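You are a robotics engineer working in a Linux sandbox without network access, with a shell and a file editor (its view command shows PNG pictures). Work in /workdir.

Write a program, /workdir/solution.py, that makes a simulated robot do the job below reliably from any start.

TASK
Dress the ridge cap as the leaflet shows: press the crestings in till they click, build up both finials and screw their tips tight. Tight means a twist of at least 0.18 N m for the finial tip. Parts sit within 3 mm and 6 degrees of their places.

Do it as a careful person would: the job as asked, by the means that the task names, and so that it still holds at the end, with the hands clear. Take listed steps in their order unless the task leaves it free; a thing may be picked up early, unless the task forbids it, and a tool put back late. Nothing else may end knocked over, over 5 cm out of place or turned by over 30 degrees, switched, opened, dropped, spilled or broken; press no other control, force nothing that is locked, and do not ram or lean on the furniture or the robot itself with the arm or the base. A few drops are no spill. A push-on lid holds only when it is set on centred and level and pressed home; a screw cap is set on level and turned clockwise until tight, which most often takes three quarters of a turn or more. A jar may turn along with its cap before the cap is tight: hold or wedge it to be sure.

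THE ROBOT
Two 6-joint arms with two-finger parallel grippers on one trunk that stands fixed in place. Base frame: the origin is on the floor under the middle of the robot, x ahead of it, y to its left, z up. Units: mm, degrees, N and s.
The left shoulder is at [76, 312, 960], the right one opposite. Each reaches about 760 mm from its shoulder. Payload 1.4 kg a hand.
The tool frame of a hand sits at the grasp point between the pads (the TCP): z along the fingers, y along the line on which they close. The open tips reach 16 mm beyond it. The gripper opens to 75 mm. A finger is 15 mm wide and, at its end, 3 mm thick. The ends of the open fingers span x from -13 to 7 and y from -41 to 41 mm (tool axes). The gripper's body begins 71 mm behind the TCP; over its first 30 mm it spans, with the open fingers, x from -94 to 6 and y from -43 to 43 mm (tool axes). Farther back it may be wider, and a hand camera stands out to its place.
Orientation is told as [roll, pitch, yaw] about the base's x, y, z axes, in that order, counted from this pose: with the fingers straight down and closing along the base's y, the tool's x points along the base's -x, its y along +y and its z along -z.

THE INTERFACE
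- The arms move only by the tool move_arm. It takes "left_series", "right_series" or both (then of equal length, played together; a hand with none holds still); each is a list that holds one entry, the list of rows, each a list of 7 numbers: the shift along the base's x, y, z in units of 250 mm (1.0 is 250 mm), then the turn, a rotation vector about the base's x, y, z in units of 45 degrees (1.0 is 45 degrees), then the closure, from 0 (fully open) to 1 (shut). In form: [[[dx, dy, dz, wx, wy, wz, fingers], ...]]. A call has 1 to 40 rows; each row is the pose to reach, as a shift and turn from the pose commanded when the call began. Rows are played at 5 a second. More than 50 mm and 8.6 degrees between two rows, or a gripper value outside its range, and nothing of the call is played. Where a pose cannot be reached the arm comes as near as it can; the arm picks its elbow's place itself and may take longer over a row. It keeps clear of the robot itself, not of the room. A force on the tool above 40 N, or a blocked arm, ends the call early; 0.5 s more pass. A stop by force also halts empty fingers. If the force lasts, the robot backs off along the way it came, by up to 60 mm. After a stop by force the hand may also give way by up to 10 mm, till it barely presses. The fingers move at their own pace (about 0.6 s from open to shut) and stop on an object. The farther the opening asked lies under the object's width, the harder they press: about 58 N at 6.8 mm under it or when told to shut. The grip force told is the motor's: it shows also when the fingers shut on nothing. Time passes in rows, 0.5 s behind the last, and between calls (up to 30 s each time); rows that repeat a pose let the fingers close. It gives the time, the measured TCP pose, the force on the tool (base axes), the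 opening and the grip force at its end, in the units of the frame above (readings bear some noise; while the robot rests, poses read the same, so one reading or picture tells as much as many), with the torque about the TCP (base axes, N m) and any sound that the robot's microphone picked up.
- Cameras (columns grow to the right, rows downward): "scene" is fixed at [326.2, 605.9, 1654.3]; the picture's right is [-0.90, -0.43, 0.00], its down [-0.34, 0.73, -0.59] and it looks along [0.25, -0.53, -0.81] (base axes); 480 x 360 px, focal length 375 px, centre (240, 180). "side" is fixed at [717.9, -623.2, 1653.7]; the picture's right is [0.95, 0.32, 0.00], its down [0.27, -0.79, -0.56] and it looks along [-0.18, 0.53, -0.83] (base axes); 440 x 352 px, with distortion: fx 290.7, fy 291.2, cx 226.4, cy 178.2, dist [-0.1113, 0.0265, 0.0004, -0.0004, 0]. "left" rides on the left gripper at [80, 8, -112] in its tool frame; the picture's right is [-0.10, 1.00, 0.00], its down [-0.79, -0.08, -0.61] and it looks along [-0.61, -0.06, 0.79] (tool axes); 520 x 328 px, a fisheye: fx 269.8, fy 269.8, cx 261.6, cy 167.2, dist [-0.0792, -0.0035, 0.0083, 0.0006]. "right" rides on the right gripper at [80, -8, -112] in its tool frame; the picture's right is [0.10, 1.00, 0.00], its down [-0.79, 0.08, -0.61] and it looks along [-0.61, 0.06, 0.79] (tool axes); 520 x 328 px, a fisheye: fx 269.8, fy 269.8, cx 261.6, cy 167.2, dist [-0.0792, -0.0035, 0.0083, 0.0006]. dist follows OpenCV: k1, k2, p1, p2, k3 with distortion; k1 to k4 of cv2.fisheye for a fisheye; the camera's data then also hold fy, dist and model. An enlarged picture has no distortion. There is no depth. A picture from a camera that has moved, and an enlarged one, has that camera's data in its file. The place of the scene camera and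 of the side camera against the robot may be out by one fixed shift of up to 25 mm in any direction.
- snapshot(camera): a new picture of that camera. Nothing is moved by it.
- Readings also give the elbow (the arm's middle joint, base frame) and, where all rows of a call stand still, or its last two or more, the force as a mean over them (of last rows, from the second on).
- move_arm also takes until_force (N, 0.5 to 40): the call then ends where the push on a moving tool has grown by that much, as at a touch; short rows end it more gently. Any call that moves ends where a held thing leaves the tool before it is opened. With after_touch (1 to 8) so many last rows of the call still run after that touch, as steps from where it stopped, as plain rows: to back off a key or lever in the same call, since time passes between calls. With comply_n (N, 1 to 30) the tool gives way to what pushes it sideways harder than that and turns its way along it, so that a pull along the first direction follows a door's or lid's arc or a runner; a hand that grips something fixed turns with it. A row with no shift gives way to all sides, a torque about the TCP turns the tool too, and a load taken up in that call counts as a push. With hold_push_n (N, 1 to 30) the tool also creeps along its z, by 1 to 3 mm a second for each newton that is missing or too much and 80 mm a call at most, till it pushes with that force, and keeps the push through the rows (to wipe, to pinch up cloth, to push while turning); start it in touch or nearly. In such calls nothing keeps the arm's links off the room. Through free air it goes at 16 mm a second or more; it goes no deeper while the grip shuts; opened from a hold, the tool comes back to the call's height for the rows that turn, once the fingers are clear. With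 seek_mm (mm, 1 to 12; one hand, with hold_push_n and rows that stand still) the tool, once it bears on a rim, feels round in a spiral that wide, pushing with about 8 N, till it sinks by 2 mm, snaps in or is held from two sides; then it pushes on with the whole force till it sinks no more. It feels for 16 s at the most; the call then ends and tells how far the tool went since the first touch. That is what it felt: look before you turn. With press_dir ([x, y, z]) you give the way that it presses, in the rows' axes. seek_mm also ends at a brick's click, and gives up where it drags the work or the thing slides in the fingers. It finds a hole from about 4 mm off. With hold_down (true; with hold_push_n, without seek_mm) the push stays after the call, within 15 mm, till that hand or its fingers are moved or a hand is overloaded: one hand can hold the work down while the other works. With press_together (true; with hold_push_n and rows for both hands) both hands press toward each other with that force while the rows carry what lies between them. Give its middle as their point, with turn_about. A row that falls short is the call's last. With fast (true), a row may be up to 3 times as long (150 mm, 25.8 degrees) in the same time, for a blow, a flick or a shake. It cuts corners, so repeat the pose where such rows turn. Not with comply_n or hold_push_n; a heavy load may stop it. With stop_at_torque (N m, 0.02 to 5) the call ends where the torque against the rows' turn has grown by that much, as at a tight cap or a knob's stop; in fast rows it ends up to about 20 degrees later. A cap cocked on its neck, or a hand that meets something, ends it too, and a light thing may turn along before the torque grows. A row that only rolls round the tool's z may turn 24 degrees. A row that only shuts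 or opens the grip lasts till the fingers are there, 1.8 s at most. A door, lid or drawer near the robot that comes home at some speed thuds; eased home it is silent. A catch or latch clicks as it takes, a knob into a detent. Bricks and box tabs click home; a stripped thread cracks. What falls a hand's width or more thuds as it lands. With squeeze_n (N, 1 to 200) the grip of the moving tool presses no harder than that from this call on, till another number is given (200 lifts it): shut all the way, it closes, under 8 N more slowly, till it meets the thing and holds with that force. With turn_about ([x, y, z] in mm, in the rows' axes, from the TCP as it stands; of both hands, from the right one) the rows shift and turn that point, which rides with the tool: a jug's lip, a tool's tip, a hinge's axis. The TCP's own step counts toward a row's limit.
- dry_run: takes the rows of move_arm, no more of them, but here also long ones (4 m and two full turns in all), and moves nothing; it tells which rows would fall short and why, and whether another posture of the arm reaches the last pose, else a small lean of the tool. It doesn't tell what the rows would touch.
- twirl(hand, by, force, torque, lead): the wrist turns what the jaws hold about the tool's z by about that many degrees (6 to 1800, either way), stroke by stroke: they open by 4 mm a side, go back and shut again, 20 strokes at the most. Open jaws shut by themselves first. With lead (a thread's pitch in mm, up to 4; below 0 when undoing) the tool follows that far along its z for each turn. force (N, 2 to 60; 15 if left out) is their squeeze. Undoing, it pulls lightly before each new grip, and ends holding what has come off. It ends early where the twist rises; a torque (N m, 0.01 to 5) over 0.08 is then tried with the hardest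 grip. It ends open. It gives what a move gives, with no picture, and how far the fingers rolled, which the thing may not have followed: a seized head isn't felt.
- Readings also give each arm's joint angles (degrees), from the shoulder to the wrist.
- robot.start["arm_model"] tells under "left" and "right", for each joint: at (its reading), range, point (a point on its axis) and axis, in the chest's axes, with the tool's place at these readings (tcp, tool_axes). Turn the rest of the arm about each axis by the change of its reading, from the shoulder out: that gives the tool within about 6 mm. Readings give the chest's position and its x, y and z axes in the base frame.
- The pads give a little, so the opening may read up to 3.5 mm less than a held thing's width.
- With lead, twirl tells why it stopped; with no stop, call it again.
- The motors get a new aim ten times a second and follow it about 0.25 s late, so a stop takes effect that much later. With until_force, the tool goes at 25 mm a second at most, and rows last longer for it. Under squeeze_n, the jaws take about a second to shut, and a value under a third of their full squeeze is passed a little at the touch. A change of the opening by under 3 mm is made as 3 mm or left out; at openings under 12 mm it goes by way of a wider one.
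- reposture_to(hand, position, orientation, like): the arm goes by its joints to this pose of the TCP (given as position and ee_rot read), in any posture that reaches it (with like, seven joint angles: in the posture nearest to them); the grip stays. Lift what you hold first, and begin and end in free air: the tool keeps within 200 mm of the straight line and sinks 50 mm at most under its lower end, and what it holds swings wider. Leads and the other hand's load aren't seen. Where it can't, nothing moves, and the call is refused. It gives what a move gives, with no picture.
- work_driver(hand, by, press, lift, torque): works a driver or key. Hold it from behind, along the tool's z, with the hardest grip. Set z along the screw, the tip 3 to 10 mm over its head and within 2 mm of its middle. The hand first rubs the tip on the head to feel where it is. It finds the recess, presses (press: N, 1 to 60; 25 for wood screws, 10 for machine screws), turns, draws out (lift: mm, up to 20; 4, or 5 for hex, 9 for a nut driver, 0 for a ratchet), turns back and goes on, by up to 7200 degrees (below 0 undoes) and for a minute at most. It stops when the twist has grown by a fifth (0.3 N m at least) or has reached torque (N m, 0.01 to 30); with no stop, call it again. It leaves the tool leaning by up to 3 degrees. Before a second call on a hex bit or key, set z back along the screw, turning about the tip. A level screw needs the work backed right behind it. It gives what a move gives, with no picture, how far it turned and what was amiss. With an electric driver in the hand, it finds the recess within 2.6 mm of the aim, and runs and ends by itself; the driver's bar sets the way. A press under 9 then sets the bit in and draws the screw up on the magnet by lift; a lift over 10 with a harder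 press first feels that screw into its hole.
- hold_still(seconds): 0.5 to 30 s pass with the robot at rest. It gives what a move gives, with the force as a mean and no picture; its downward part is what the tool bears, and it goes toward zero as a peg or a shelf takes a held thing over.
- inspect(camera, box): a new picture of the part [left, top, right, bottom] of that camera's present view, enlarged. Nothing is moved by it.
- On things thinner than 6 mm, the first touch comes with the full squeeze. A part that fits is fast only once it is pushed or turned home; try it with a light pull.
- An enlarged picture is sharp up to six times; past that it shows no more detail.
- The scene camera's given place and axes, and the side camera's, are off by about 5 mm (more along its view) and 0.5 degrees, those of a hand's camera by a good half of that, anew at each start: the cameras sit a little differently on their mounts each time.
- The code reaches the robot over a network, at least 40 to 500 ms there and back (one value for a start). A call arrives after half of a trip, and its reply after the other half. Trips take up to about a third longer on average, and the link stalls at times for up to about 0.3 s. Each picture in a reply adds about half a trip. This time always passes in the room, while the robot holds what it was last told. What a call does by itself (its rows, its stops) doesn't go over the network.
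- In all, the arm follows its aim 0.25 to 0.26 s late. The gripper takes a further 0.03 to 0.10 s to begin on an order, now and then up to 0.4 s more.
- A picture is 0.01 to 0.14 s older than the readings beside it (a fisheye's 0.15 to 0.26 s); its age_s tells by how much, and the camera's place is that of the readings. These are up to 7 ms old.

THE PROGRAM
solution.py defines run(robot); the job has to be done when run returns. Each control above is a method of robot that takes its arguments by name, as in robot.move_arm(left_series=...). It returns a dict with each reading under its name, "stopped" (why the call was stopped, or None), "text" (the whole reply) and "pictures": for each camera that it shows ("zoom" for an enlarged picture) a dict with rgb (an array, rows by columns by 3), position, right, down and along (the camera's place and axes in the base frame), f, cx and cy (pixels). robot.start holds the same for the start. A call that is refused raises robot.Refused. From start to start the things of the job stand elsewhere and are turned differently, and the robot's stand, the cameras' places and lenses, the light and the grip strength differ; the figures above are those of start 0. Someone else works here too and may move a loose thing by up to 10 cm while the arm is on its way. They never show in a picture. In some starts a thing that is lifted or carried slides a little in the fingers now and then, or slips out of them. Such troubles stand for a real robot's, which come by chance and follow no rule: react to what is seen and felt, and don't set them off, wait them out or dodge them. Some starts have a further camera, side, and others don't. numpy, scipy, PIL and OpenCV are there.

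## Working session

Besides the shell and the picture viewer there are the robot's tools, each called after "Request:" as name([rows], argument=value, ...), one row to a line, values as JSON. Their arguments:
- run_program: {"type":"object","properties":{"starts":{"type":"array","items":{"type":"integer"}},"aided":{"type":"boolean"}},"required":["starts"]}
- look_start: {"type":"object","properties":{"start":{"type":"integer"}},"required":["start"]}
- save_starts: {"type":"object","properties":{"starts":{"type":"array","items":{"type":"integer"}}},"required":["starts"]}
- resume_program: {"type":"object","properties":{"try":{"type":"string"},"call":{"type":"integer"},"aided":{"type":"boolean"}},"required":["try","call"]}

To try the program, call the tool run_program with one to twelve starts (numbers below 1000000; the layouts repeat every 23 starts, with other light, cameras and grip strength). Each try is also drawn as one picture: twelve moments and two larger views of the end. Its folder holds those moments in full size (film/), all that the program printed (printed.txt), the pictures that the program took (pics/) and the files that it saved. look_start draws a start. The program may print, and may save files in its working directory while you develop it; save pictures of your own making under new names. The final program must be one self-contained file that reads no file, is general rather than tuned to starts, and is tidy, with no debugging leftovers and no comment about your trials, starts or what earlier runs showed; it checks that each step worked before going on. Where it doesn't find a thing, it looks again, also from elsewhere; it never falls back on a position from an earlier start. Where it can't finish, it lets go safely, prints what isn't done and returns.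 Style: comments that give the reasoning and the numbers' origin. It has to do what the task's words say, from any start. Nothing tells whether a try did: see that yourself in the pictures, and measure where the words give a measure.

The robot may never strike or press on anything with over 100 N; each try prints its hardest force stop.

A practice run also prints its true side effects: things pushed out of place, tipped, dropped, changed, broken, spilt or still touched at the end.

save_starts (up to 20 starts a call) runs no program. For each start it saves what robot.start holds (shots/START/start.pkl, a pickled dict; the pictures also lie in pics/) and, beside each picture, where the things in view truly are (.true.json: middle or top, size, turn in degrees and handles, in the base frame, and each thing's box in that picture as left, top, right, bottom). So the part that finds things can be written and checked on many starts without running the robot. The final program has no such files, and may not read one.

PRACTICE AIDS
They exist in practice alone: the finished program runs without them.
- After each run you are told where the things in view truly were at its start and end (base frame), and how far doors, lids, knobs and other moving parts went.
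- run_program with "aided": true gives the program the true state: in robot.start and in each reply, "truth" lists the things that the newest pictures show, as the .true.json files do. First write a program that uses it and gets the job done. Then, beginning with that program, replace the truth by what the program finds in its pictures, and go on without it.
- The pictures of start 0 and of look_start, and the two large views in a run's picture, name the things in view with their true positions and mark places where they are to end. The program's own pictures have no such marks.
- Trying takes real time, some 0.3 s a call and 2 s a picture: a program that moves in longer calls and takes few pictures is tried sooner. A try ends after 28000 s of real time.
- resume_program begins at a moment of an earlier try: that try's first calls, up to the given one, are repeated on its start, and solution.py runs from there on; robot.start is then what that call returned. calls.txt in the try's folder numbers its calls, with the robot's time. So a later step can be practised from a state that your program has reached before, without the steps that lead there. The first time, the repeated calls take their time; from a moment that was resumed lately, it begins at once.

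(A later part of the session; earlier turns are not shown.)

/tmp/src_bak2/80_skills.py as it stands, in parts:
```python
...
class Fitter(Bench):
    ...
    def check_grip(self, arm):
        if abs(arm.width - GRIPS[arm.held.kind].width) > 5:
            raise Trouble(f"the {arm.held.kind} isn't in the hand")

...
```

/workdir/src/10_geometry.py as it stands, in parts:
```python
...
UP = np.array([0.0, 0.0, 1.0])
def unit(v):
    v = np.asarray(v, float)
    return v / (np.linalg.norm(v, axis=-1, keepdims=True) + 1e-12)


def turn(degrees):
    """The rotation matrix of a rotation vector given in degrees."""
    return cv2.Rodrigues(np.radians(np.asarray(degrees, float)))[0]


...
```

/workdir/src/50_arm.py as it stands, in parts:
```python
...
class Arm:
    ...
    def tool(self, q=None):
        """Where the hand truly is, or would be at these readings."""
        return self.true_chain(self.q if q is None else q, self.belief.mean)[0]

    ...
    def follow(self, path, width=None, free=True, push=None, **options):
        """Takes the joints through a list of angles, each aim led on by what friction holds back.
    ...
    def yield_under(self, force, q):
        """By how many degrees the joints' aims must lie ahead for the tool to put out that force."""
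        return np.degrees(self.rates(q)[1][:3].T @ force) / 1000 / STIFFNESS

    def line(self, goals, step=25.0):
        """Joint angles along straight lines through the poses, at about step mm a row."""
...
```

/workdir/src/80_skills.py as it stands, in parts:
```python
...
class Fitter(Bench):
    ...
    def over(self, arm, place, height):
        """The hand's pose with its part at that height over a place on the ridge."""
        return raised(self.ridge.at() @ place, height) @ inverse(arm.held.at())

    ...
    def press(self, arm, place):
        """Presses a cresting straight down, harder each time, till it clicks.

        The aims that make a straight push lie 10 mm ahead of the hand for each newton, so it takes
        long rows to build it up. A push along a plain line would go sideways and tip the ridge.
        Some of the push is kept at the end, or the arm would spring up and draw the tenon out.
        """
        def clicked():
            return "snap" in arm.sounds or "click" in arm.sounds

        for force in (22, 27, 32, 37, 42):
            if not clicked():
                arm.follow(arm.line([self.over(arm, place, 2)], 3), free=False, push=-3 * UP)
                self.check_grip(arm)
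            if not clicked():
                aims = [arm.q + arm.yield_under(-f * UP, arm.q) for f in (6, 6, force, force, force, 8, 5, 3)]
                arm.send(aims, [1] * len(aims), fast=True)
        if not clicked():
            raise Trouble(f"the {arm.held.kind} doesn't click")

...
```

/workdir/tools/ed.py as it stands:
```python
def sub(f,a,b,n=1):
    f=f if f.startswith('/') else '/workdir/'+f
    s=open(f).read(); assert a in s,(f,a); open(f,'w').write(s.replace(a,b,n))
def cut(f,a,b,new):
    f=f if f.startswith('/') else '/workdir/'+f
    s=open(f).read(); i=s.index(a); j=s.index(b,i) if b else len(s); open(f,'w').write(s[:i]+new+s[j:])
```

```bash
cd /workdir && cat src/75_plans.py src/65_room.py src/40_belief.py
```

```text
# ---------------------------------------------------------------- choosing how to hold a part

# How high on the part the pads' middle is set, how wide the part is there, and by how much the
# fingers open beyond that. The fingertips' corners lie about 9 mm below the pads' middle, and so
# just clear the table, the hood's slope, the lily's curls and the clover's lower leaves.
Grip = namedtuple("Grip", "height width spare")
GRIPS = dict(lily=Grip(59.5, 21.8, 12), clover=Grip(55, 22, 10), ring=Grip(26, 37, 12),
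             hood=Grip(52, 33.6, 16), washer=Grip(10, 34.2, 16), pedestal=Grip(37, 27.4, 16),
             globe=Grip(23, 48.2, 14), collar=Grip(10.5, 34.2, 16), tip=Grip(12.5, 28.2, 16),
             knob=Grip(71.7, 9.4, 20),      # a tip by its top, where knob and taper both bear
             foot=Grip(10, 48.2, 16))       # a fallen pedestal where it is widest
LETTING_GO = 5.0     # mm by which the fingers open to let a part go
AWKWARD = 3.5        # a plan that costs more than this is worth making room for
RAKING = 45.0        # mm by which a hood that is too far to grip is drawn nearer

Plan = namedtuple("Plan", "cost arm part take put")


def place_of(kind, end):
    """Where the leaflet puts a part on the ridge, toward one end (1 or -1)."""
    if kind in CRESTINGS:
        return standing(end * (CRESTINGS.index(kind) + 0.5) * SLOT_PITCH, 0, RIDGE_TOP)
    below = FINIAL[:FINIAL.index(kind)]
    return standing(end * ROD_X, 0, PLATE_TOP + sum(HEIGHT[other] for other in below), 90 - 90 * end)


def entry_of(kind):
    """How high a part is over its place when its lower end comes to the slot or the rod."""
    return TENON if kind in CRESTINGS else ROD_TOP - place_of(kind, 1)[2, 3]


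def holding(kind, lean, bearing):
    """The tool's pose in the frame of the part that it holds."""
    R = hand_axes(lean, bearing)
    return pose(GRIPS[kind].height * UP - R @ PAD, R)


def shortfall(value, least, ample):
    """0 for an ample value, rising to 1 at the least that will do, and endless below that."""
    return np.inf if value < least else (max(ample - value, 0) / (ample - least)) ** 2


def strain(arm, T):
    """How awkward a pose is. The elbow is straight at a reading of 14 degrees. Under 50 the arm
    trembles as it moves, and under 29 it can't be set to a millimetre at all."""
    if arm.beyond_reach(T):
        return np.inf
    q, miss = arm.joints_for(T, arm.zero)
    if miss > 0.5:
        return np.inf
    return (shortfall(arm.room_in_joints(np.r_[q[:2], 90, q[3:]]), 3, 15) + 2 * shortfall(q[2], 29, 62)
            + 0.05 * ((q[4] - 90) / 30) ** 2)


def stance_cost(arm, tool, width, rise, cloud):
    """How awkward and cramped it is for the hand to stand there, that far open, and to rise."""
    cost = strain(arm, tool) + strain(arm, raised(tool, rise))
    if cost < np.inf:
        fingers, body = gaps(arm, tool, width, cloud)
        cost += shortfall(fingers, 0, 8) + 2 * shortfall(body, 3, 18)
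    return cost


def outward(arm, T):
    """The bearing, in the frame of an upright part at T, that leads away from the shoulder."""
    return heading(T[:3, 3] - arm.points[0]) - heading(T[:3, 0])


def stances(arm, kind, T, lean, width, rise, cloud):
    """The cost of each bearing, in the part's frame, from which the hand can hold the part at T
    and rise with it."""
    costs = {bearing: stance_cost(arm, T @ holding(kind, lean, bearing), width, rise, cloud)
             for bearing in ((-90, 90) if kind in CRESTINGS else range(0, 360, 10))
             if abs(wrap(bearing - outward(arm, T))) < 80}
    return {bearing: cost for bearing, cost in costs.items() if cost < np.inf}


def longest_stroke(arm, T, cloud):
    """The hand's poses, 8 degrees apart and in the frame of a tip at T, along the longest
    clockwise arc that it can make with ease."""
    def easy(hand):
        return stance_cost(arm, T @ hand, GRIPS["tip"].width + GRIPS["tip"].spare, 0, cloud) < 1.3

    def sweep(lean, angles):
        return list(takewhile(easy, (holding("tip", lean, outward(arm, T) + a) for a in angles)))

    return max((sweep(lean, range(4, 70, 8))[::-1] + sweep(lean, range(-4, -70, -8))
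                for lean in (55, 60, 65, 70)), key=len)


def plans(arm, part, goal, cloud):
    """Ways to take a part and bring it to its goal with the same lean of the hand.

    Only the hood has a front, so only it must be held from the same side at both ends. From more
    than 125 degrees round, its cone would hide the flat end that shows how it is turned.
    """
    kind, grip = part.kind, GRIPS[part.kind]
    for lean in np.arange(30, 70, 2.5):
        takes = stances(arm, kind, upright(part.at()), lean, grip.width + grip.spare, 15, cloud)
        puts = takes and stances(arm, kind, goal, lean, grip.width + LETTING_GO, entry_of(kind) + 6, cloud)
        for a, b in product(takes, puts):
            if a == b or kind != "hood":
                blind = 3 * shortfall(180 - abs(wrap(a)), 55, 75) if kind == "hood" else 0
                yield Plan(takes[a] + puts[b] + blind + 0.01 * lean, arm, part,
                           holding(kind, lean, a), holding(kind, lean, b))


def cheapest(options):
    """Of options that begin with their cost, the best one that will do at all."""
    return min((option for option in options if option[0] < np.inf), key=lambda option: option[0], default=None)


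def holds(arm, part, grip, lean, cloud):
    """Plans for just lifting a finial's part by one of the GRIPS."""
    T, width = upright(part.at()), GRIPS[grip].width + GRIPS[grip].spare
    for swing in range(-45, 46, 5):
        hand = holding(grip, lean, outward(arm, T) + swing)
        yield Plan(stance_cost(arm, T @ hand, width, 15, cloud), arm, part, hand, hand)


def easiest_hold(arm, part, cloud):
    return cheapest(plan for lean in np.arange(35, 70, 2.5) for plan in holds(arm, part, part.kind, lean, cloud))


def turnings(arm, part, grip, axis, spots, cloud):
    """Ways to take a part at one lean of the hand and set it on a spot at another, which brings its
    axis nearer to the vertical: the cost, the plan for taking it and the hand's pose at the spot.

    Leaning back by more than 35 degrees, the gripper's body would meet the table. Turning by more
    than 130 (a trace of -0.3), the wrist might go the wrong way round.
    """
    def easy(tools):
        width = GRIPS[grip].width + GRIPS[grip].spare
        costs = ((stance_cost(arm, tool, width, 15, cloud), tool) for tool in tools)
        return [(cost, tool) for cost, tool in costs if cost < AWKWARD]

    def left_to_do(axis, put):
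        if part.kind == "globe":      # it keeps any tilt, and its two ends are alike
            return np.degrees(np.arccos(0.999 * abs(axis[2]))) / 7
        if (tilt := np.degrees(np.arccos(0.999 * axis[2]))) < STEADY[part.kind]:
            return tilt / 7
        # It will fall over again; with its top toward the shoulder it can then be stood up.
        return 15 + axis @ (put[:3, 3] - arm.points[0]) / 100

    T, leans = upright(part.at()), range(-35, 61, 5)
    place = pose(apply(T, GRIPS[grip].height * UP) - GRIPS[grip].height * UP)
    puts = easy(spot @ holding(grip, *way) for (_, spot), *way in product(spots, leans, range(-90, 91, 45)))
    for cost, take in easy(place @ holding(grip, *way) for way in product(leans, range(0, 360, 10))):
        plan = Plan(cost, arm, part, *2 * [inverse(T) @ take])
        if part.kind != "globe":      # jaws that close on a slant to its axis tend to squeeze it out
            cost += 3 * abs(np.sin(2 * np.radians(heading(take[:3, 1]) - heading(axis))))
        for more, put in puts:
            swing = put[:3, :3] @ take[:3, :3].T
            if np.trace(swing) > -0.3:
                yield cost + more + left_to_do(swing @ axis, put), plan, put


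def hooks(arm, hood, hand, cloud):
    """Plans for raking a hood nearer with a tip that the hand holds by its knob, from the tip's -x.

    Tilted outward, the tip reaches some 35 mm beyond the pads, and the 45 degree shoulder of its
    foot stands about upright. The waist over that shoulder is laid 5 mm behind the neck's far edge.
    """
    T = upright(hood.at())
    for tilt, swing in product((40, 45, 50, 55), range(-20, 21, 5)):
        frame = standing(0, 0, HEIGHT["hood"], outward(arm, T) + swing)
        start = (frame @ pose((GRIPS["hood"].width / 2 + 5, 0, 0), turn((0, -tilt, 0)))
                 @ pose((8.6, 0, -19.9)) @ hand)
        back = pose(-RAKING * frame[:3, 0])
        cost = sum(stance_cost(arm, T @ tool, 0, 25, cloud) for tool in (start, back @ start))
        room = gap_to(BOUNDS["hood"], apply(inverse(T @ back), cloud))
        yield Plan(cost + shortfall(room, 0, 10) + ((tilt - 50) / 15) ** 2, arm, hood, start, back @ start)


def easiest_raking(arm, hood, tip, cloud):
    """The cost of raking a hood nearer, and the plans for taking the tip and for hooking with it."""
    options = []
    for lean in range(20, 50, 5):
        take = cheapest(holds(arm, tip, "knob", lean, cloud))
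        take = take and take._replace(put=holding("knob", lean, 0))
        hook = take and cheapest(hooks(arm, hood, take.put, cloud))
        options += [(take.cost + hook.cost, take, hook)] if hook else []
    return cheapest(options)


def free_spots(arm, kind, goal, visited, cloud):
    """Costs and poses, facing away from the shoulder, of places where a part can wait for its goal.

    It should keep away from where the camera will hang, 137 mm behind the fingers, when the hand
    comes to the visited places from the shoulder's side or 25 degrees off it.
    """
    shoulder = arm.points[0] * (1, 1, 0)
    visited = np.array(visited) * (1, 1, 0)
    cameras = np.vstack([visited - 137 * unit(visited - shoulder) @ turn((0, 0, a)) for a in (-25, 0, 25)])
    size = np.linalg.norm(SHAPES[kind].corners[:, :2], axis=1).max()
    for radius, bearing in product(range(420, 700, 30), range(-50, 51, 5)):
        place = shoulder + turn((0, 0, bearing)) @ (radius, 0, 0)
        room = np.linalg.norm(cloud[:, :2] - place[:2], axis=1).min() - size
        if room >= 15 and on_work_area(place, size + 20):
            cost = (shortfall(room, 10, 40) + np.linalg.norm(place[:2] - goal[:2, 3]) / 400
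                    + np.exp(-np.square(cameras - place).sum(1) / (size + 30) ** 2).sum())
            yield cost, standing(*place[:2], TABLE, bearing)


def settings(arm, part, spots, goal, cloud):
    """Costs and poses at which the part in the hand can be stood on the spots. A hood should face
    the shoulder there as it will at its goal."""
    hand, grip = inverse(part.at()), GRIPS[part.kind]
    for (cost, spot), swing in product(spots, range(-40, 41, 20)):
        T = spot @ standing(0, 0, 0, swing + 90 - heading(hand[:3, 1]))
        askew = wrap(outward(arm, T) - outward(arm, goal)) / 60 if part.kind == "hood" else 0
        yield cost + askew ** 2 + stance_cost(arm, T @ hand, grip.width + grip.spare, 15, cloud), T

# ---------------------------------------------------------------- room to move

def planes_around(points):
    return np.unique(ConvexHull(points).equations.round(4), axis=0)


def gap_to(planes, points):
    """How near the points come to a convex solid; below zero they reach into it."""
    return (points @ planes[:, :3].T + planes[:, 3]).max(1).min(initial=1000)


CLOUDS = {kind: shape.cloud() for kind, shape in SHAPES.items()}
CLOUDS["cleats"] = CLEATS.cloud(6)
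# A cresting's share of its rack.
CLOUDS["rack"] = Shape([block((-40, 40, -18, 18, -RACK_TOP), (-40, 40, -18, 18, -1))]).cloud()

# The gripper's body as the robot's description gives it, the wider part behind it, and the stalk
# of the camera. The camera itself is taken for a ball; on the table it stops 16 to 19 mm up.
BODY = [np.array(list(product(*spans))) for spans in (
    ((-94, 6), (-43, 43), (-101, -71)), ((-94, 6), (-62, 62), (-240, -101)), ((0, 70), (-16, 16), (-122, -102)))]
BODY_PLANES = [planes_around(corners) for corners in BODY]
CAMERA_RADIUS = 19.0
LEEWAY = 28.0        # mm under a carried part: on a long move with a load the hand sags by up to 18
FINGER_PLANES = [planes_around(FINGERS[1].corners[4 * a:4 * b]) for a, b in ((0, 3), (2, 4), (3, 7))]


def bounds_of(shape):
    """The planes of an upright twelve-sided prism round a shape."""
    normals = np.array([turn((0, 0, a))[0] for a in range(0, 360, 30)] + [UP, -UP])
    return np.c_[normals, -(shape.corners @ normals.T).max(0)]


BOUNDS = {kind: bounds_of(shape) for kind, shape in SHAPES.items()}


def gaps(arm, T, width, cloud):
    """How near the fingers, and the rest of the hand, come to a cloud of points.

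    The table counts for the rest of the hand only, since the fingertips are set to it on purpose.
    """
    camera = arm.told_mount[:3, 3]
    points = apply(inverse(T), cloud[np.square(cloud - T[:3, 3]).sum(1) < 260 ** 2])
    folded = points[np.square(points).sum(1) < 130 ** 2]
    folded[:, 1] = np.abs(folded[:, 1]) - width / 2
    to_camera = min(np.linalg.norm(points - camera, axis=1).min(initial=1000), apply(T, camera)[2] - TABLE)
    return (min(gap_to(planes, folded) for planes in FINGER_PLANES),
            min(to_camera - CAMERA_RADIUS, *(gap_to(planes, points) for planes in BODY_PLANES)))


def drawn_in(arm, T):
    """The pose, moved toward the shoulder as far as it takes to keep the elbow bent."""
    inward = unit((arm.points[0] - T[:3, 3]) * (1, 1, 0))
    for shift in range(0, 200, 10):
        q, miss = arm.joints_for(pose(shift * inward) @ T)
        if miss < 1 and q[2] > 35:
            return pose(shift * inward) @ T
    return T


def route(arm, goal, cloud):
    """Poses to the goal: up, across at the least height that is clear, and down."""
    start, margin = arm.tool(), LEEWAY - 3 if arm.held else 18
    for height in np.arange(min(start[2, 3], goal[2, 3]), 1080, 15):
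        A, B = (T if T[2, 3] >= height else drawn_in(arm, raised(T, height - T[2, 3])) for T in (start, goal))
        n = 2 + int(max(np.linalg.norm(B[:3, 3] - A[:3, 3]), 3 * np.linalg.norm(turn_of(B @ inverse(A)))) / 15)
        if all(clear_by(arm, between(A, B, share), cloud) > margin for share in np.linspace(0, 1, n)[1:-1]):
            break
    return [A, B, goal]


def clear_by(arm, T, cloud):
    """The least gap round the hand and what it holds."""
    lowest = apply(T, FINGERS[1].corners)[:, 2].min()
    least = min(gaps(arm, T, arm.width if arm.held else OPEN, cloud))
    if arm.held:
        load = T @ arm.held.at()
        lowest = min(lowest, apply(load, arm.held.shape.corners)[:, 2].min())
        least = min(least, gap_to(BOUNDS[arm.held.kind], apply(inverse(load), cloud)))
    return min(least, lowest - TABLE)

# ---------------------------------------------------------------- what is believed

class Belief:
    """One Gaussian over all that is known only roughly: the arms' errors and the things' poses.

    Every picture ties the arm that took it to the things in it, so each sharpens the other.
    """

    def __init__(self):
        self.mean, self.cov = np.zeros(0), np.zeros((0, 0))

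    def add(self, sigma, mean=0.0):
        slot = np.arange(len(sigma)) + len(self.mean)
        self.mean, self.cov = np.pad(self.mean, (0, len(slot))), np.pad(self.cov, (0, len(slot)))
        self.reset(slot, sigma, mean)
        return slot

    def reset(self, slot, sigma, mean=0.0):
        self.mean[slot] = mean
        self.cov[slot], self.cov[:, slot] = 0, 0
        self.loosen(slot, sigma)

    def loosen(self, slot, sigma):
        self.cov[slot, slot] += np.square(sigma)

    def fade(self, slot, sigma, kept):
        """Lets errors that wander within sigma keep only that share of their value."""
        self.mean[slot] *= kept
        self.cov[slot] *= np.reshape(kept, (-1, 1))
        self.cov[:, slot] *= kept
        self.loosen(slot, sigma * np.sqrt(1 - np.square(kept)))


class Thing:
    """A part or the ridge. Its pose is kept in the room's frame, or in that of the hand that holds
    it, or in that of the ridge once it is fitted to it."""

    def __init__(self, belief):
        self.belief, self.slot = belief, belief.add(np.ones(6))
        self.kind, self.guess, self.holder, self.fitted_to = None, np.eye(4), None, None
        self.credit = 0.0        # the share of its outline that was last proved; 1 once it is fitted
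        self.stands = False      # whether it is known to stand upright

    @property
    def shape(self):
        return (LIFTED if self.holder else SHAPES)[self.kind]

    @property
    def loose(self):
        return not self.holder and not self.fitted_to and self.kind != "ridge"

    def put(self, T, shift, rise, tilt, yaw, holder=None, fitted_to=None):
        """Starts afresh from that pose, with these doubts (mm and degrees)."""
        self.guess, self.holder, self.fitted_to = T, holder, fitted_to
        self.belief.reset(self.slot, 0.01)
        self.doubt(shift, rise, tilt, yaw)

    def doubt(self, shift, rise, tilt, yaw):
        """Adds doubts, by the room's axes unless it is held. A round part's spin never shows."""
        R = np.eye(3) if self.holder else self.guess[:3, :3]
        rates = np.kron(np.eye(2), R.T) * (shift, shift, rise, tilt, tilt, yaw)
        rates[5] *= self.kind not in FINIAL[1:]
        self.belief.cov[np.ix_(self.slot, self.slot)] += rates @ rates.T

    def may_slide(self, shift, swing):
        """Allows for a slide between the pads and a swing about them; the jaws prevent the rest."""
        rates = twist_rates(inverse(self.guess) @ pose(PAD))
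        rates *= (shift, 0.1 * shift, shift, 0.3 * swing, swing, 0.3 * swing)
        self.belief.cov[np.ix_(self.slot, self.slot)] += rates @ rates.T

    def at(self, mean=None):
        """The pose in the room or, while it is held, in the hand."""
        T = self.guess @ nudge((self.belief.mean if mean is None else mean)[self.slot])
        return self.fitted_to.at(mean) @ T if self.fitted_to else T

    def in_room(self):
        return self.holder.tool() @ self.at() if self.holder else self.at()

    def spot(self, margin=12):
        """Its middle in the room, and how far round that a picture of it should reach."""
        return apply(self.in_room(), self.shape.middle), self.shape.radius + margin
```

```bash
cd /workdir && rm -rf /tmp/src_bak10 && cp -r src /tmp/src_bak10 && PYTHONPATH=tools python3 - <<'EOF'
from ed import *
f='src/80_skills.py'
sub(f,'''        Some of the push is kept at the end, or the arm would spring up and draw the tenon out.
        """''','''        Even so, friction and sag draw the hand toward the robot by about a third of the push, which
        cocks the tenon; so the push slants outward by about that share, more or less in turn. Some
        of it is kept at the end, or the arm would spring up and draw the tenon out.
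        """''')
sub(f,'''        for force in (22, 27, 32, 37, 42):
            if not clicked():
                arm.follow(arm.line([self.over(arm, place, 2)], 3), free=False, push=-3 * UP)
                self.check_grip(arm)
            if not clicked():
                aims = [arm.q + arm.yield_under(-f * UP, arm.q) for f in (6, 6, force, force, force, 8, 5, 3)]
''','''        away = unit((arm.tool()[:3, 3] - arm.points[0]) * (1, 1, 0))
        for force, slant in ((22, 0.2), (27, 0.3), (27, 0.1), (32, 0.3), (32, 0.15), (32, 0.42),
                             (37, 0.3), (37, 0.42), (42, 0.35)):
            if not clicked():
                arm.follow(arm.line([self.over(arm, place, 2)], 3), free=False, push=-3 * UP)
                self.check_grip(arm)
            if not clicked():
                aims = [arm.q + arm.yield_under(f * (slant * away - UP), arm.q)
                        for f in (6, 6, force, force, force, 8, 5, 3)]
''')
EOF
cat src/60_eyes.py; cat tools/x12.py; cat tools/hooks.py | head -120
```

```text
# ---------------------------------------------------------------- seeing

def pixel_rates(view, outline):
    """How the outline's pixels move with a small motion in the camera's frame: points x 2 x 6."""
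    shifts = np.stack([view.pixels(outline.points + 0.01 * e) - outline.at for e in np.eye(3)], -1) / 0.01
    return np.concatenate([shifts, np.radians(np.cross(outline.points[:, None], shifts))], -1)


class Look:
    """The pictures that one hand takes from one pose, and what follows from them."""

    def __init__(self, arm, things):
        self.arm, self.belief, self.things = arm, arm.belief, things
        arm.rest()
        self.wide = View(arm.robot.snapshot(camera=arm.name)["pictures"][arm.name])
        self.views = [self.wide]
        arm.note_pose(self.wide.told_pose @ inverse(arm.told_mount), arm.q)
        self.torques = arm.weight_torques(arm.q)
        # Any move takes up the joints' play anew, and a long one changes all of their wander.
        kept = np.exp(-0.15 * (arm.unseen > 0.05) - arm.unseen.max() / 25)
        self.belief.fade(arm.wander, WANDER, kept)
        self.belief.fade(arm.sway, SWAY, np.full(3, kept.min()))
        arm.unseen = np.zeros(6)
        self.quality, self.seen, self.proof = {}, {}, {}

    def camera(self, mean=None):
        mean = self.belief.mean if mean is None else mean
        tool = self.arm.true_chain(self.arm.q, mean, self.torques)[0]
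        return tool @ self.arm.told_mount @ nudge(mean[self.arm.mount])

    def layout(self, mean):
        """For each thing and finger: its shape, its pose in the camera's frame, and how that
        pose moves with the belief. Also the solids of the hand that screen them."""
        arm = self.arm
        tool, points, axes = arm.true_chain(arm.q, mean, self.torques)
        hand = inverse(arm.told_mount @ nudge(mean[arm.mount]))
        room = hand @ inverse(tool)
        on_hand = np.zeros((6, len(mean)))
        on_hand[:, arm.mount] = -np.eye(6)
        axes = axes @ room[:3, :3].T
        joints = -np.vstack([np.radians(np.cross(apply(room, points), axes)).T, axes.T])
        in_room = on_hand.copy()
        for slot, factor in ((arm.offset, 1), (arm.wander, 1), (arm.sag, self.torques), (arm.play, arm.way)):
            in_room[:, slot] = joints * factor
        in_room[:3, arm.base] = in_room[:3, arm.sway] = -room[:3, :3]

        items = {}
        for thing in self.things:
            if thing.holder in (None, arm):
                frame, rates = (hand, on_hand.copy()) if thing.holder else (room, in_room.copy())
                T = frame @ thing.at(mean)
                for mover in filter(None, (thing, thing.fitted_to)):
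                    M = frame @ mover.at(mean)
                    rates[:, mover.slot] = twist_rates(M @ pose(R=turn(-mean[mover.slot[3:]])))
                items[thing] = thing.shape, T, rates
        screens = {"palm": (PALM, hand)}
        for side in (1, -1):
            T = hand @ pose((0, side * arm.width / 2, 0))
            items[side], screens[side] = (FINGERS[side], T, on_hand), (FINGER_SCREENS[side], T)
        screens.update({key: item[:2] for key, item in items.items() if key not in screens})
        screens.update({"cleats": (CLEATS, items[thing][1]) for thing in self.things if thing.kind == "ridge"})
        return items, screens

    def outlines(self, views, targets, mean, most=300):
        items, screens = self.layout(mean)
        for view in views:
            for target in targets:
                shape, T, rates = items[target]
                if view.shows(apply(T, shape.corners), -60).any():
                    others = [solid for key, solid in screens.items() if key != target]
                    outline = contour(view, shape, T, others, most)
                    if len(outline.at) >= 8:
                        yield view, target, outline, rates

    def enlarge(self, point, half):
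        """Takes an enlarged picture of what lies within half mm of a point of the room."""
        point = apply(inverse(self.camera()), point)
        size = self.wide.size
        reach = np.clip(half * self.wide.focal[0] / np.linalg.norm(point), 44, size[1] / 2 - 1)
        middle = np.clip(self.wide.pixels(point), reach, size - reach)
        box = np.r_[middle - reach, middle + reach].astype(int).tolist()
        self.views.append(View(self.arm.robot.inspect(camera=self.arm.name, box=box)["pictures"]["zoom"]))
        return self.views[-1]

    def search(self, view, targets, draws=3000, finest=1, boldness=1.0):
        """Searches all that the belief allows for the best match of the outlines with the edges.

        It breeds from the best of many random draws, on ever finer edge maps. Returns the belief's
        mean for the best match, and its score.
        """
        mean = self.belief.mean
        found = list(self.outlines([view], targets, mean, 100))
        if not found:
            return mean, 0.0
        thin = slice(None, None, 1 + sum(len(outline.at) for _, _, outline, _ in found) // 250)
        at, normals, sign = (np.concatenate([getattr(outline, field) for _, _, outline, _ in found])[thin]
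                             for field in ("at", "normals", "sign"))
        root = np.linalg.cholesky(self.belief.cov) * boldness
        moves = np.concatenate([pixel_rates(view, outline) @ (rates @ root)
                                for _, _, outline, rates in found])[thin]
        # Only the few mixes of unknowns that move the outlines most are searched.
        U, spread, mixes = np.linalg.svd(moves.reshape(2 * len(at), -1), full_matrices=False)
        moves, mixes = (U[:, :7] * spread[:7]).T.astype(np.float32), mixes[:7]
        spread = spread[:7] / np.sqrt(len(at))
        way = np.round(np.arctan2(normals[:, 1], normals[:, 0]) / (np.pi / 8)).astype(int)
        layer = np.where(sign == 0, 16 + way % 8, (way + 8 * (sign > 0)) % 16)

        random = np.random.default_rng(0)
        crowd = random.normal(size=(draws, len(spread)))
        shrink = max(finest, 2 ** int(np.log2(max(np.linalg.norm(spread) / 6, 1))))
        while shrink >= finest:
            maps = view.edge_maps(shrink)
            for _ in range(4):
                P = ((crowd.astype(np.float32) @ moves).reshape(len(crowd), -1, 2) + at + 0.5) / shrink
                P = np.clip(P.astype(np.int32), 0, np.array(maps.shape[:0:-1]) - 1)
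                score = maps[layer, P[..., 1], P[..., 0]].mean(1) - 0.004 * (crowd ** 2).sum(1)
                best = crowd[np.argsort(-score)[:max(draws // 100, 15)]]
                scatter = 0.5 / np.hypot(spread / (1.5 * shrink), 2)
                young = np.repeat(best, 12, 0)
                crowd = np.vstack([best, young + random.normal(size=young.shape) * scatter])
            shrink //= 2
        return mean + root @ (best[0] @ mixes), score.max()

    def refine(self, views, targets, mean, reaches=(6, 4, 3, 2)):
        """Draws the outlines onto the nearest edges, sought within ever fewer pixels.

        Returns the new mean and covariance. self.quality then tells for each target which share
        of its outline lies on an edge, and self.seen how many points that was judged by.
        """
        prior = np.linalg.inv(self.belief.cov)
        for reach in reaches:
            H, pull = prior.copy(), prior @ (self.belief.mean - mean)
            hits = dict.fromkeys(targets, 0.0)
            self.seen.update(hits)
            for view, target, outline, rates in self.outlines(views, targets, mean):
                # The shapes are right to about 0.15 mm and the edges to about half a pixel.
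                grain = max(0.55, 0.15 * view.focal[0] / np.linalg.norm(outline.points, axis=1).mean())
                offset, strength = view.edge_offsets(outline.at, outline.normals, outline.sign,
                                                     round(reach * grain / 0.55))
                sigma = grain * max(1, reach / 2)
                weight = np.clip((strength - 0.5) / 3, 0, 1) / (1 + (offset / sigma) ** 2) ** 2
                # Neighbouring points share their errors, so a long outline counts for few of them.
                weight *= min(0.5, 30 / len(offset)) / sigma ** 2
                J = (pixel_rates(view, outline) * outline.normals[..., None]).sum(1)
                H += rates.T @ (J.T * weight @ J) @ rates
                pull += rates.T @ (J.T @ (weight * offset))
                worth = np.where(outline.rim, 1, 0.4)
                hits[target] += worth @ ((np.abs(offset) < 2 * grain) & (strength > 1))
                self.seen[target] += worth.sum()
            cov = np.linalg.inv(H)
            mean = mean + cov @ pull
        self.quality.update({target: hits[target] / max(self.seen[target], 1) for target in targets})
        return mean, (cov + cov.T) / 2

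    def shake(self, views, ridge, rounds=90):
        """Refines from many starts round the best fit so far, and returns the best one.

        Edges that run side by side can hold a single fit some degrees off, above all in the roll
        about the ridge's length. So every other start differs by just such a roll.
        """
        random = np.random.default_rng(0)
        best, start = -1, self.belief.mean
        for k in range(rounds):
            result = self.refine(views, [ridge], start, (8, 6, 4, 3, 2))
            if self.quality[ridge] > best:
                best, (mean, cov) = self.quality[ridge], result
            _, T, rates = self.layout(mean)[0][ridge]
            if k % 2:
                roll = T[:3, 0] @ rates[3:]
                start = mean + cov @ roll / (roll @ cov @ roll) * random.uniform(-7, 7)
            else:
                jolt = np.linalg.solve(np.linalg.cholesky(rates @ cov @ rates.T).T, random.normal(size=6))
                start = mean + cov @ rates.T @ jolt * 4 * 10 ** random.uniform()
        return mean

    def accept(self, views, targets, mean, reaches=(6, 4, 3, 2)):
        """Refines and believes. self.proof keeps each target's best quality in any picture."""
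        self.belief.mean, self.belief.cov = self.refine(views, targets, mean, reaches)
        for target in targets:
            self.proof[target] = max(self.proof.get(target, 0), self.quality[target])

    def mouth_scores(self, globe, bores):
        """How well the last enlarged picture agrees with a globe's bore running in each direction.

        A mouth is a spot 9 mm wide and 20 mm from the middle, less than half as bright as what is
        round it. Where it would be seen edge on, the picture tells nothing and the score is 0.
        """
        view, room = self.views[-1], inverse(self.camera())
        middle, bores = apply(room, globe.spot()[0]), bores @ room[:3, :3].T
        facing = -bores @ unit(middle)
        mm = view.focal[0] / np.linalg.norm(middle)
        grey = cv2.GaussianBlur(view.rgb.mean(2).astype(np.float32), (0, 0), 2 * mm)
        darkness = 1 - grey / (cv2.morphologyEx(grey, cv2.MORPH_CLOSE, np.ones((int(14 * mm),) * 2)) + 1)
        at = view.pixels(middle + 20 * bores * np.sign(facing)[:, None])
        columns, rows = np.clip(at, 0, view.size - 1).astype(int).T
        return np.minimum(np.abs(facing) / 0.7, 1) ** 4 * (darkness[rows, columns] - 0.18)

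    def on_level(self, pixels, height):
        """The points at that height over the table which pixels of the wide picture show."""
        camera = self.camera()
        rays = self.wide.rays(pixels) @ camera[:3, :3].T
        return camera[:3, 3] + rays * (TABLE + height - camera[2, 3]) / np.minimum(rays[..., 2:], -0.05)

    def masks(self):
        """Which pixels of the wide picture are white, which dark, and which show the work area
        with nothing known in front of it."""
        pixels = np.stack(np.meshgrid(*[np.arange(n) for n in self.wide.size]), -1)
        points = self.on_level(pixels, 0)
        free = on_work_area(points)
        points = apply(inverse(self.camera()), points)
        free &= self.wide.shows(points)
        screened = hidden(points[::2, ::2].reshape(-1, 3), self.layout(self.belief.mean)[1].values())
        screened = screened.reshape(free[::2, ::2].shape).astype(np.uint8)
        free &= cv2.resize(cv2.dilate(screened, np.ones((5, 5))), self.wide.size) == 0
        rgb = cv2.GaussianBlur(self.wide.rgb, (0, 0), 0.7).astype(float)
        # Most of the work area is bare mat. The parts are about twice or half as bright.
        mat = np.median(rgb[free], 0) if free.any() else np.full(3, 128)
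        white = rgb.min(2) > 1.42 * mat.min()
        return white, rgb.max(2) < 0.62 * mat.max(), free
def tilt_true(g):
    r = truth_of(g); return r and (r[1]['centre'], 'yaw', r[1]['yaw'], 'tilt', r[1].get('tilt'))
trace(Fitter, 'find_bore', lambda b, r, arm, g: log('BORE', r, tilt_true(g)))
trace(Fitter, 'stand_up', None, lambda b, p, *a: log('STANDUP', p.kind, p.at()[:3, 3], 'axis', p.at()[:3, 2], tilt_true(p), '%.2f' % p.credit))
_tn = turnings
def turnings(arm, part, grip, axis, spots, cloud):
    t0 = time.time(); r = cheapest(_tn(arm, part, grip, axis, spots, cloud))
    if r:
        take = upright(part.at()) @ r[1].take; put = r[2]
        d = lambda T: (round(angle_between(T[:3, 2], -UP)), round(heading(T[:3, 1]) - 90))
        log('TURNING %.1f' % r[0], 'take', d(take), 'put', d(put), put[:2, 3].round(), 'tilt %.0f' % angle_between(put[:3, :3] @ take[:3, :3].T @ axis, UP), '%.0fs' % (time.time() - t0))
    return [r] if r else []
def _run(robot):
    b = Fitter(robot); b.survey()
    rnd = np.random.default_rng(int(abs(robot.start['left_position'][0]) * 10))
    for k, kind in enumerate(('pedestal', 'pedestal', 'pedestal', 'pedestal', 'tip', 'globe')):
        arm = b.arms[k % 2]
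        try:
            b.search(kind, [arm])
            g = min([t for t in b.loose(kind)], key=lambda t: np.linalg.norm(t.at()[:3, 3] - arm.points[0]))
            if not g.stands: log('SKIP', kind); continue
            # lay it down on a random free spot, from a hand that has tipped it over
            plan = cheapest(p for lean in ((55, 60) if kind == 'pedestal' else (45, 50)) for p in holds(arm, g, kind, lean, b.cloud(g)))
            if not plan: log('SKIP no hold', kind); continue
            b.take(plan, FAINT)
            spots = [s for c, s in b.spots(arm, g, pose(arm.points[0])) if np.linalg.norm((s[:3, 3] - arm.points[0])[:2]) < 590 and s[0, 3] > 470 and abs(s[1, 3]) < 560
                     and np.linalg.norm(b.cloud(g)[:, :2] - s[:2, 3], axis=1).min() > 65]
            for _ in range(6000):
                s = spots[rnd.integers(len(spots))]
                R = s[:3, :3] @ hand_axes(rnd.uniform(0, 60), rnd.uniform(-100, 100)) @ turn((0, 0, rnd.uniform(-180, 180)))
                T = pose(s[:3, 3] + (0, 0, 45) - R @ PAD, R)
                if angle_between((T @ g.at())[:3, 2], UP) > (85 if kind == 'pedestal' else 60) and stance_cost(arm, T, 60, 30, b.cloud(g)) < 2 and apply(T, np.vstack(BODY))[:, 2].min() > TABLE + 15 and np.trace(T[:3, :3] @ arm.tool()[:3, :3].T) > -0.3: break
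            else: log('no drop pose'); b.set_down(arm); continue
            b.travel(arm, raised(T, 40)); arm.go(T, step=8)
            b.let_go(arm); arm.grip(OPEN); b.forget(g); b.dropped.add(kind); log('DROPPED', arm.name, kind, T[:3, 3]); arm.go(raised(T, 60))
            b.search(kind, [arm])
            fallen = [t for t in b.loose(kind) if not t.stands]
            if k in (2, 3) and fallen:      # shift it, lying, to a random spot and heading
                p = fallen[0]; ax = p.at()[:3, 2]
                opts = [o for o in _tn(arm, p, 'foot', ax, [(0, spots[rnd.integers(len(spots))])], b.cloud()) if o[1].cost < 1]
                opts = [o for o in opts[::7] if -0.45 < (o[2][:3, :3] @ (p.at() @ o[1].take)[:3, :3].T @ ax)[2] < 0 and abs(o[1].take[2, 1]) < 0.3 and (o[2][:3, :3] @ (p.at() @ o[1].take)[:3, :3].T @ ax)[0] > 0.5]
                if opts:
                    o = opts[rnd.integers(len(opts))]; b.take(o[1], FAINT, 'foot'); b.set_down(arm, o[2]); log('DROPPED again')
            for attempt in range(3):
                try:
                    log('STOOD', [tilt_true(g) for g in b.stock(kind, pose(arm.points[0]), FAINT if attempt else LIKELY)]); break
                except b.mishaps as e:
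                    log('TROUBLE', e); b.recover(arm, kind, arm.side, 1)
            b.park(arm)
        except Exception: log(traceback.format_exc())

# ---- development hooks
import pickle, time, os, traceback, copy
np.set_printoptions(precision=2, suppress=True, linewidth=200)
DEV = dict(n=0, t0=time.time(), truth=[], looks=[], moves=[], t=0)
_lf = open('log.txt', 'w')
def log(*a):
    print('[%d %.0fs]' % (DEV['n'], time.time() - DEV['t0']), *a, file=_lf, flush=True)
class Proxy:
    def __init__(s, r): s._r = r; s.start = r.start; s.Refused = r.Refused; DEV['truth0'] = r.start.get('truth')
    def __getattr__(s, name):
        f = getattr(s._r, name)
        def g(**k):
            r = f(**k); DEV['n'] += 1
            if r.get('truth'): DEV['truth'] = r['truth']
            for p in r.get('pictures', {}).values(): p['n'] = DEV['n']
            if name not in ('snapshot', 'inspect'):
                extra = {a: b for a, b in r.items() if not a.startswith(('left_', 'right_', 'chest', 'left joints', 'right joints')) and a not in ('t', 'text', 'stopped', 'pictures', 'truth', 'stops so far')}
                if extra: log('EXTRA', extra)
            return r
        return g
_vi = View.__init__
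def _v(self, p): _vi(self, p); self.n = p.get('n', 0); self.pic = {k: v for k, v in p.items() if k != 'rgb'}
View.__init__ = _v
def nm(t): return t.kind if isinstance(t, Thing) else 'f%d' % t
def overlay(look, view, targets, tag=''):
    im = view.rgb[..., ::-1].copy(); k = 2 if view.fisheye is not None else 1
    im = cv2.resize(im, None, fx=k, fy=k, interpolation=cv2.INTER_CUBIC)
    for v, t, o, _ in look.outlines([view], targets, look.belief.mean):
        off, st = view.edge_offsets(o.at, o.normals, o.sign, 3)
        for p, a, b in zip(o.at, off, st):
            cv2.circle(im, tuple(np.round(((p + .5) * k - .5) * 8).astype(int)), 8, (0, 200, 0) if abs(a) < 1.5 and b > 1 else (0, 0, 255), -1, cv2.LINE_AA, 3)
    cv2.imwrite('o%04d%s.jpg' % (view.n, tag), im)
_acc = Look.accept
def _a(self, views, targets, mean, *a, **k):
    arm = self.arm
    rec = dict(arm=arm.name, q=arm.q, way=arm.way, width=arm.width, mean0=self.belief.mean.copy(), mean1=mean.copy(), views=[(v.n, v.pic) for v in views],
               things=[(t.kind, t.slot, t.guess if not t.fitted_to else t.fitted_to.at() @ t.guess, t.holder and t.holder.name, t in targets) for t in self.things], told_mount=arm.told_mount, sig0=np.sqrt(np.diag(self.belief.cov)))
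    before = arm.tool(); r = _acc(self, views, targets, mean, *a, **k); after = arm.tool()
    rec.update(mean=self.belief.mean.copy(), tool=after, quality={nm(t): self.quality[t] for t in targets}); DEV['looks'].append(rec)
    log('  fit', arm.name[0], [v.n for v in views], 'd', after[:3, 3] - before[:3, 3], turn_of(after @ inverse(before)),
        ' '.join('%s:%.2f/%d' % (nm(t), self.quality[t], self.seen[t]) for t in targets if self.seen[t]))
    for v in views: overlay(self, v, targets)
    return r
Look.accept = _a
def truth_of(t, truth=None):
    T = t.at() if t.holder is None else t.holder.tool() @ t.at(); best = None
    for d in truth or DEV['truth']:
        if t.kind in d['name'].replace('cresting', ''):
            lo, hi = t.shape.corners.min(0), t.shape.corners.max(0)
            if t.kind in CRESTINGS: lo[2] = -TENON
            e = apply(T, (lo + hi) / 2) - d['centre']
            if best is None or np.linalg.norm(e) < np.linalg.norm(best[0]): best = e, d
    return best
def report(b, truth=None):
    for t in b.things:
        T = t.at(); r = truth_of(t, truth)
        log('   ', t.kind, T[:3, 3], 'yaw %.1f' % heading(T[:3, 0]), '' if r is None or np.linalg.norm(r[0]) > 60 else ('err', r[0], r[1]['yaw']))
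    for a in b.arms:
        m = b.belief.mean; log(a.name, 'off', m[a.offset], 'sag', m[a.sag], 'play', m[a.play], 'base', m[a.base], 'mount', m[a.mount], 'lead', a.lead, a.droop)
def dump(b=None):
    pickle.dump(DEV['looks'], open('looks.pkl', 'wb'))
def save(b, tag):
    rs = [a.robot for a in b.arms]; rp = [a.reply for a in b.arms]
    for a in b.arms: a.robot = None; a.reply = {k: v for k, v in a.reply.items() if k != 'pictures'}
    d = dict(belief=(b.belief.mean, b.belief.cov), emptied=b.emptied, n=DEV['n'],
             arms=[{k: v for k, v in vars(a).items() if k not in ('belief', 'robot', 'held', 'other')} for a in b.arms],
             things=[(t.slot[0], {k: v for k, v in vars(t).items() if k not in ('belief', 'holder', 'fitted_to')}, t.holder and t.holder.name or (t.fitted_to and 'ridge')) for t in b.things])
    pickle.dump(d, open('ck_%s.pkl' % tag, 'wb')); log('CHECKPOINT', tag, DEV['n'])
    for a, r, p in zip(b.arms, rs, rp): a.robot, a.reply = r, p
def restore(robot, d, start):
    keep = robot.start; robot.start = start; b = Fitter(robot); robot.start = keep
    b.belief.mean, b.belief.cov = d['belief']; b.emptied = d['emptied']; DEV['n'] = d['n']
    for a, v in zip(b.arms, d['arms']): vars(a).update(v)
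    pool = {t.slot[0]: t for t in [b.ridge] + b.spare}
    for s, v, h in d['things']:
        t = pool.pop(s); vars(t).update(v); b.things.append(t)
        if h == 'ridge': t.fitted_to = b.ridge
        if h == 'ridge': t.credit = 1.0
        for a in b.arms:
            if a.name == h: t.holder, a.held = a, t
    b.spare = list(pool.values())
    return b
def resume(robot, run, tag):
    d = pickle.load(open('/workdir/runs/%s/ck_%s.pkl' % (run, tag), 'rb'))
    st = pickle.load(open('/workdir/runs/%s/start.pkl' % run, 'rb')); pickle.dump(st, open('start.pkl', 'wb')); return restore(Proxy(robot), d, st)
def begin(robot):
    pickle.dump(dict(robot.start), open('start.pkl', 'wb')); return Bench(Proxy(robot))
def begin(robot):
    pickle.dump(dict(robot.start), open('start.pkl', 'wb')); return Fitter(Proxy(robot))
_set = Arm.settle
def _s(self, goal, point, tol, *a, **k):
    n = DEV['n']; m0 = self.off_by(goal, point, np.ones(6))[0]; r = _set(self, goal, point, tol, *a, **k)
    log('  settle', m0, '->', self.off_by(goal, point, np.ones(6))[0], 'tries', DEV['n'] - n, 'J3 %.0f' % self.q[2]); return r
Arm.settle = _s
def state(a, goal=None, tag=''):
    T = a.tool(); s = ''
    if a.held and goal is not None:
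        E = inverse(goal) @ T @ a.held.at(); s = 'part %s %s' % (E[:3, 3], turn_of(E))
    log(tag, 'tool', T[:3, 3], s, 'F', a.reply[a.name + '_contact_force'], 'w', a.width, a.squeeze, 'lag', a.aim - a.q)
def trace(cls, name, after=None, before=None):
    f = getattr(cls, name)
    def g(self, *a, **k):
        if before: before(self, *a, **k)
        r = f(self, *a, **k)
        if after: after(self, r, *a, **k)
        return r
    setattr(cls, name, g)
def tru(t):
    r = truth_of(t)
    return '' if r is None or np.linalg.norm(r[0]) > 40 else 'TRUE %s yaw %s tilt %s z %s err %s' % (r[1]['centre'], r[1]['yaw'], r[1].get('tilt'), r[1].get('foot_top_z'), r[0])
def pstate(b, arm, place, tag):
    E = inverse(b.ridge.at() @ place) @ arm.held.in_room()
    log(tag, arm.held.kind, 'off', E[:3, 3], turn_of(E), 'F', arm.reply[arm.name + '_contact_force'], 'w', arm.width, 'J3 %.0f' % arm.q[2], tru(arm.held))
trace(Fitter, 'take', lambda b, r, p, *a: log('TAKEN', p.part.kind, 'w', p.arm.width, 'in-hand off', (p.put @ p.part.at())[:3, 3], turn_of(p.put @ p.part.at()), tru(p.part)),
      lambda b, p, *a: log('PLAN', p.part.kind, p.arm.name, '%.2f' % p.cost, 'lean %.1f' % angle_between(p.take[:3, 2], -UP), p.part.at()[:3, 3], 'bearing %.0f' % heading((p.part.at() @ p.take)[:3, 2])))
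trace(Fitter, 'set_down', lambda b, r, arm, *a, **k: log('SETDOWN', [(t.kind, t.at()[:2, 3].round(), tru(t)) for t in b.loose() if np.linalg.norm(t.at()[:2, 3] - arm.tool()[:2, 3]) < 75]))
trace(Fitter, 'line_up', lambda b, r, arm, place, *a, **k: pstate(b, arm, place, 'LINED'))
for _n in ('enter', 'press', 'lower', 'lower_hood'): trace(Fitter, _n, lambda b, r, arm, place, _n=_n: pstate(b, arm, place, _n.upper()))
def _fitted(b, r, kind, end, *a, **k):
```

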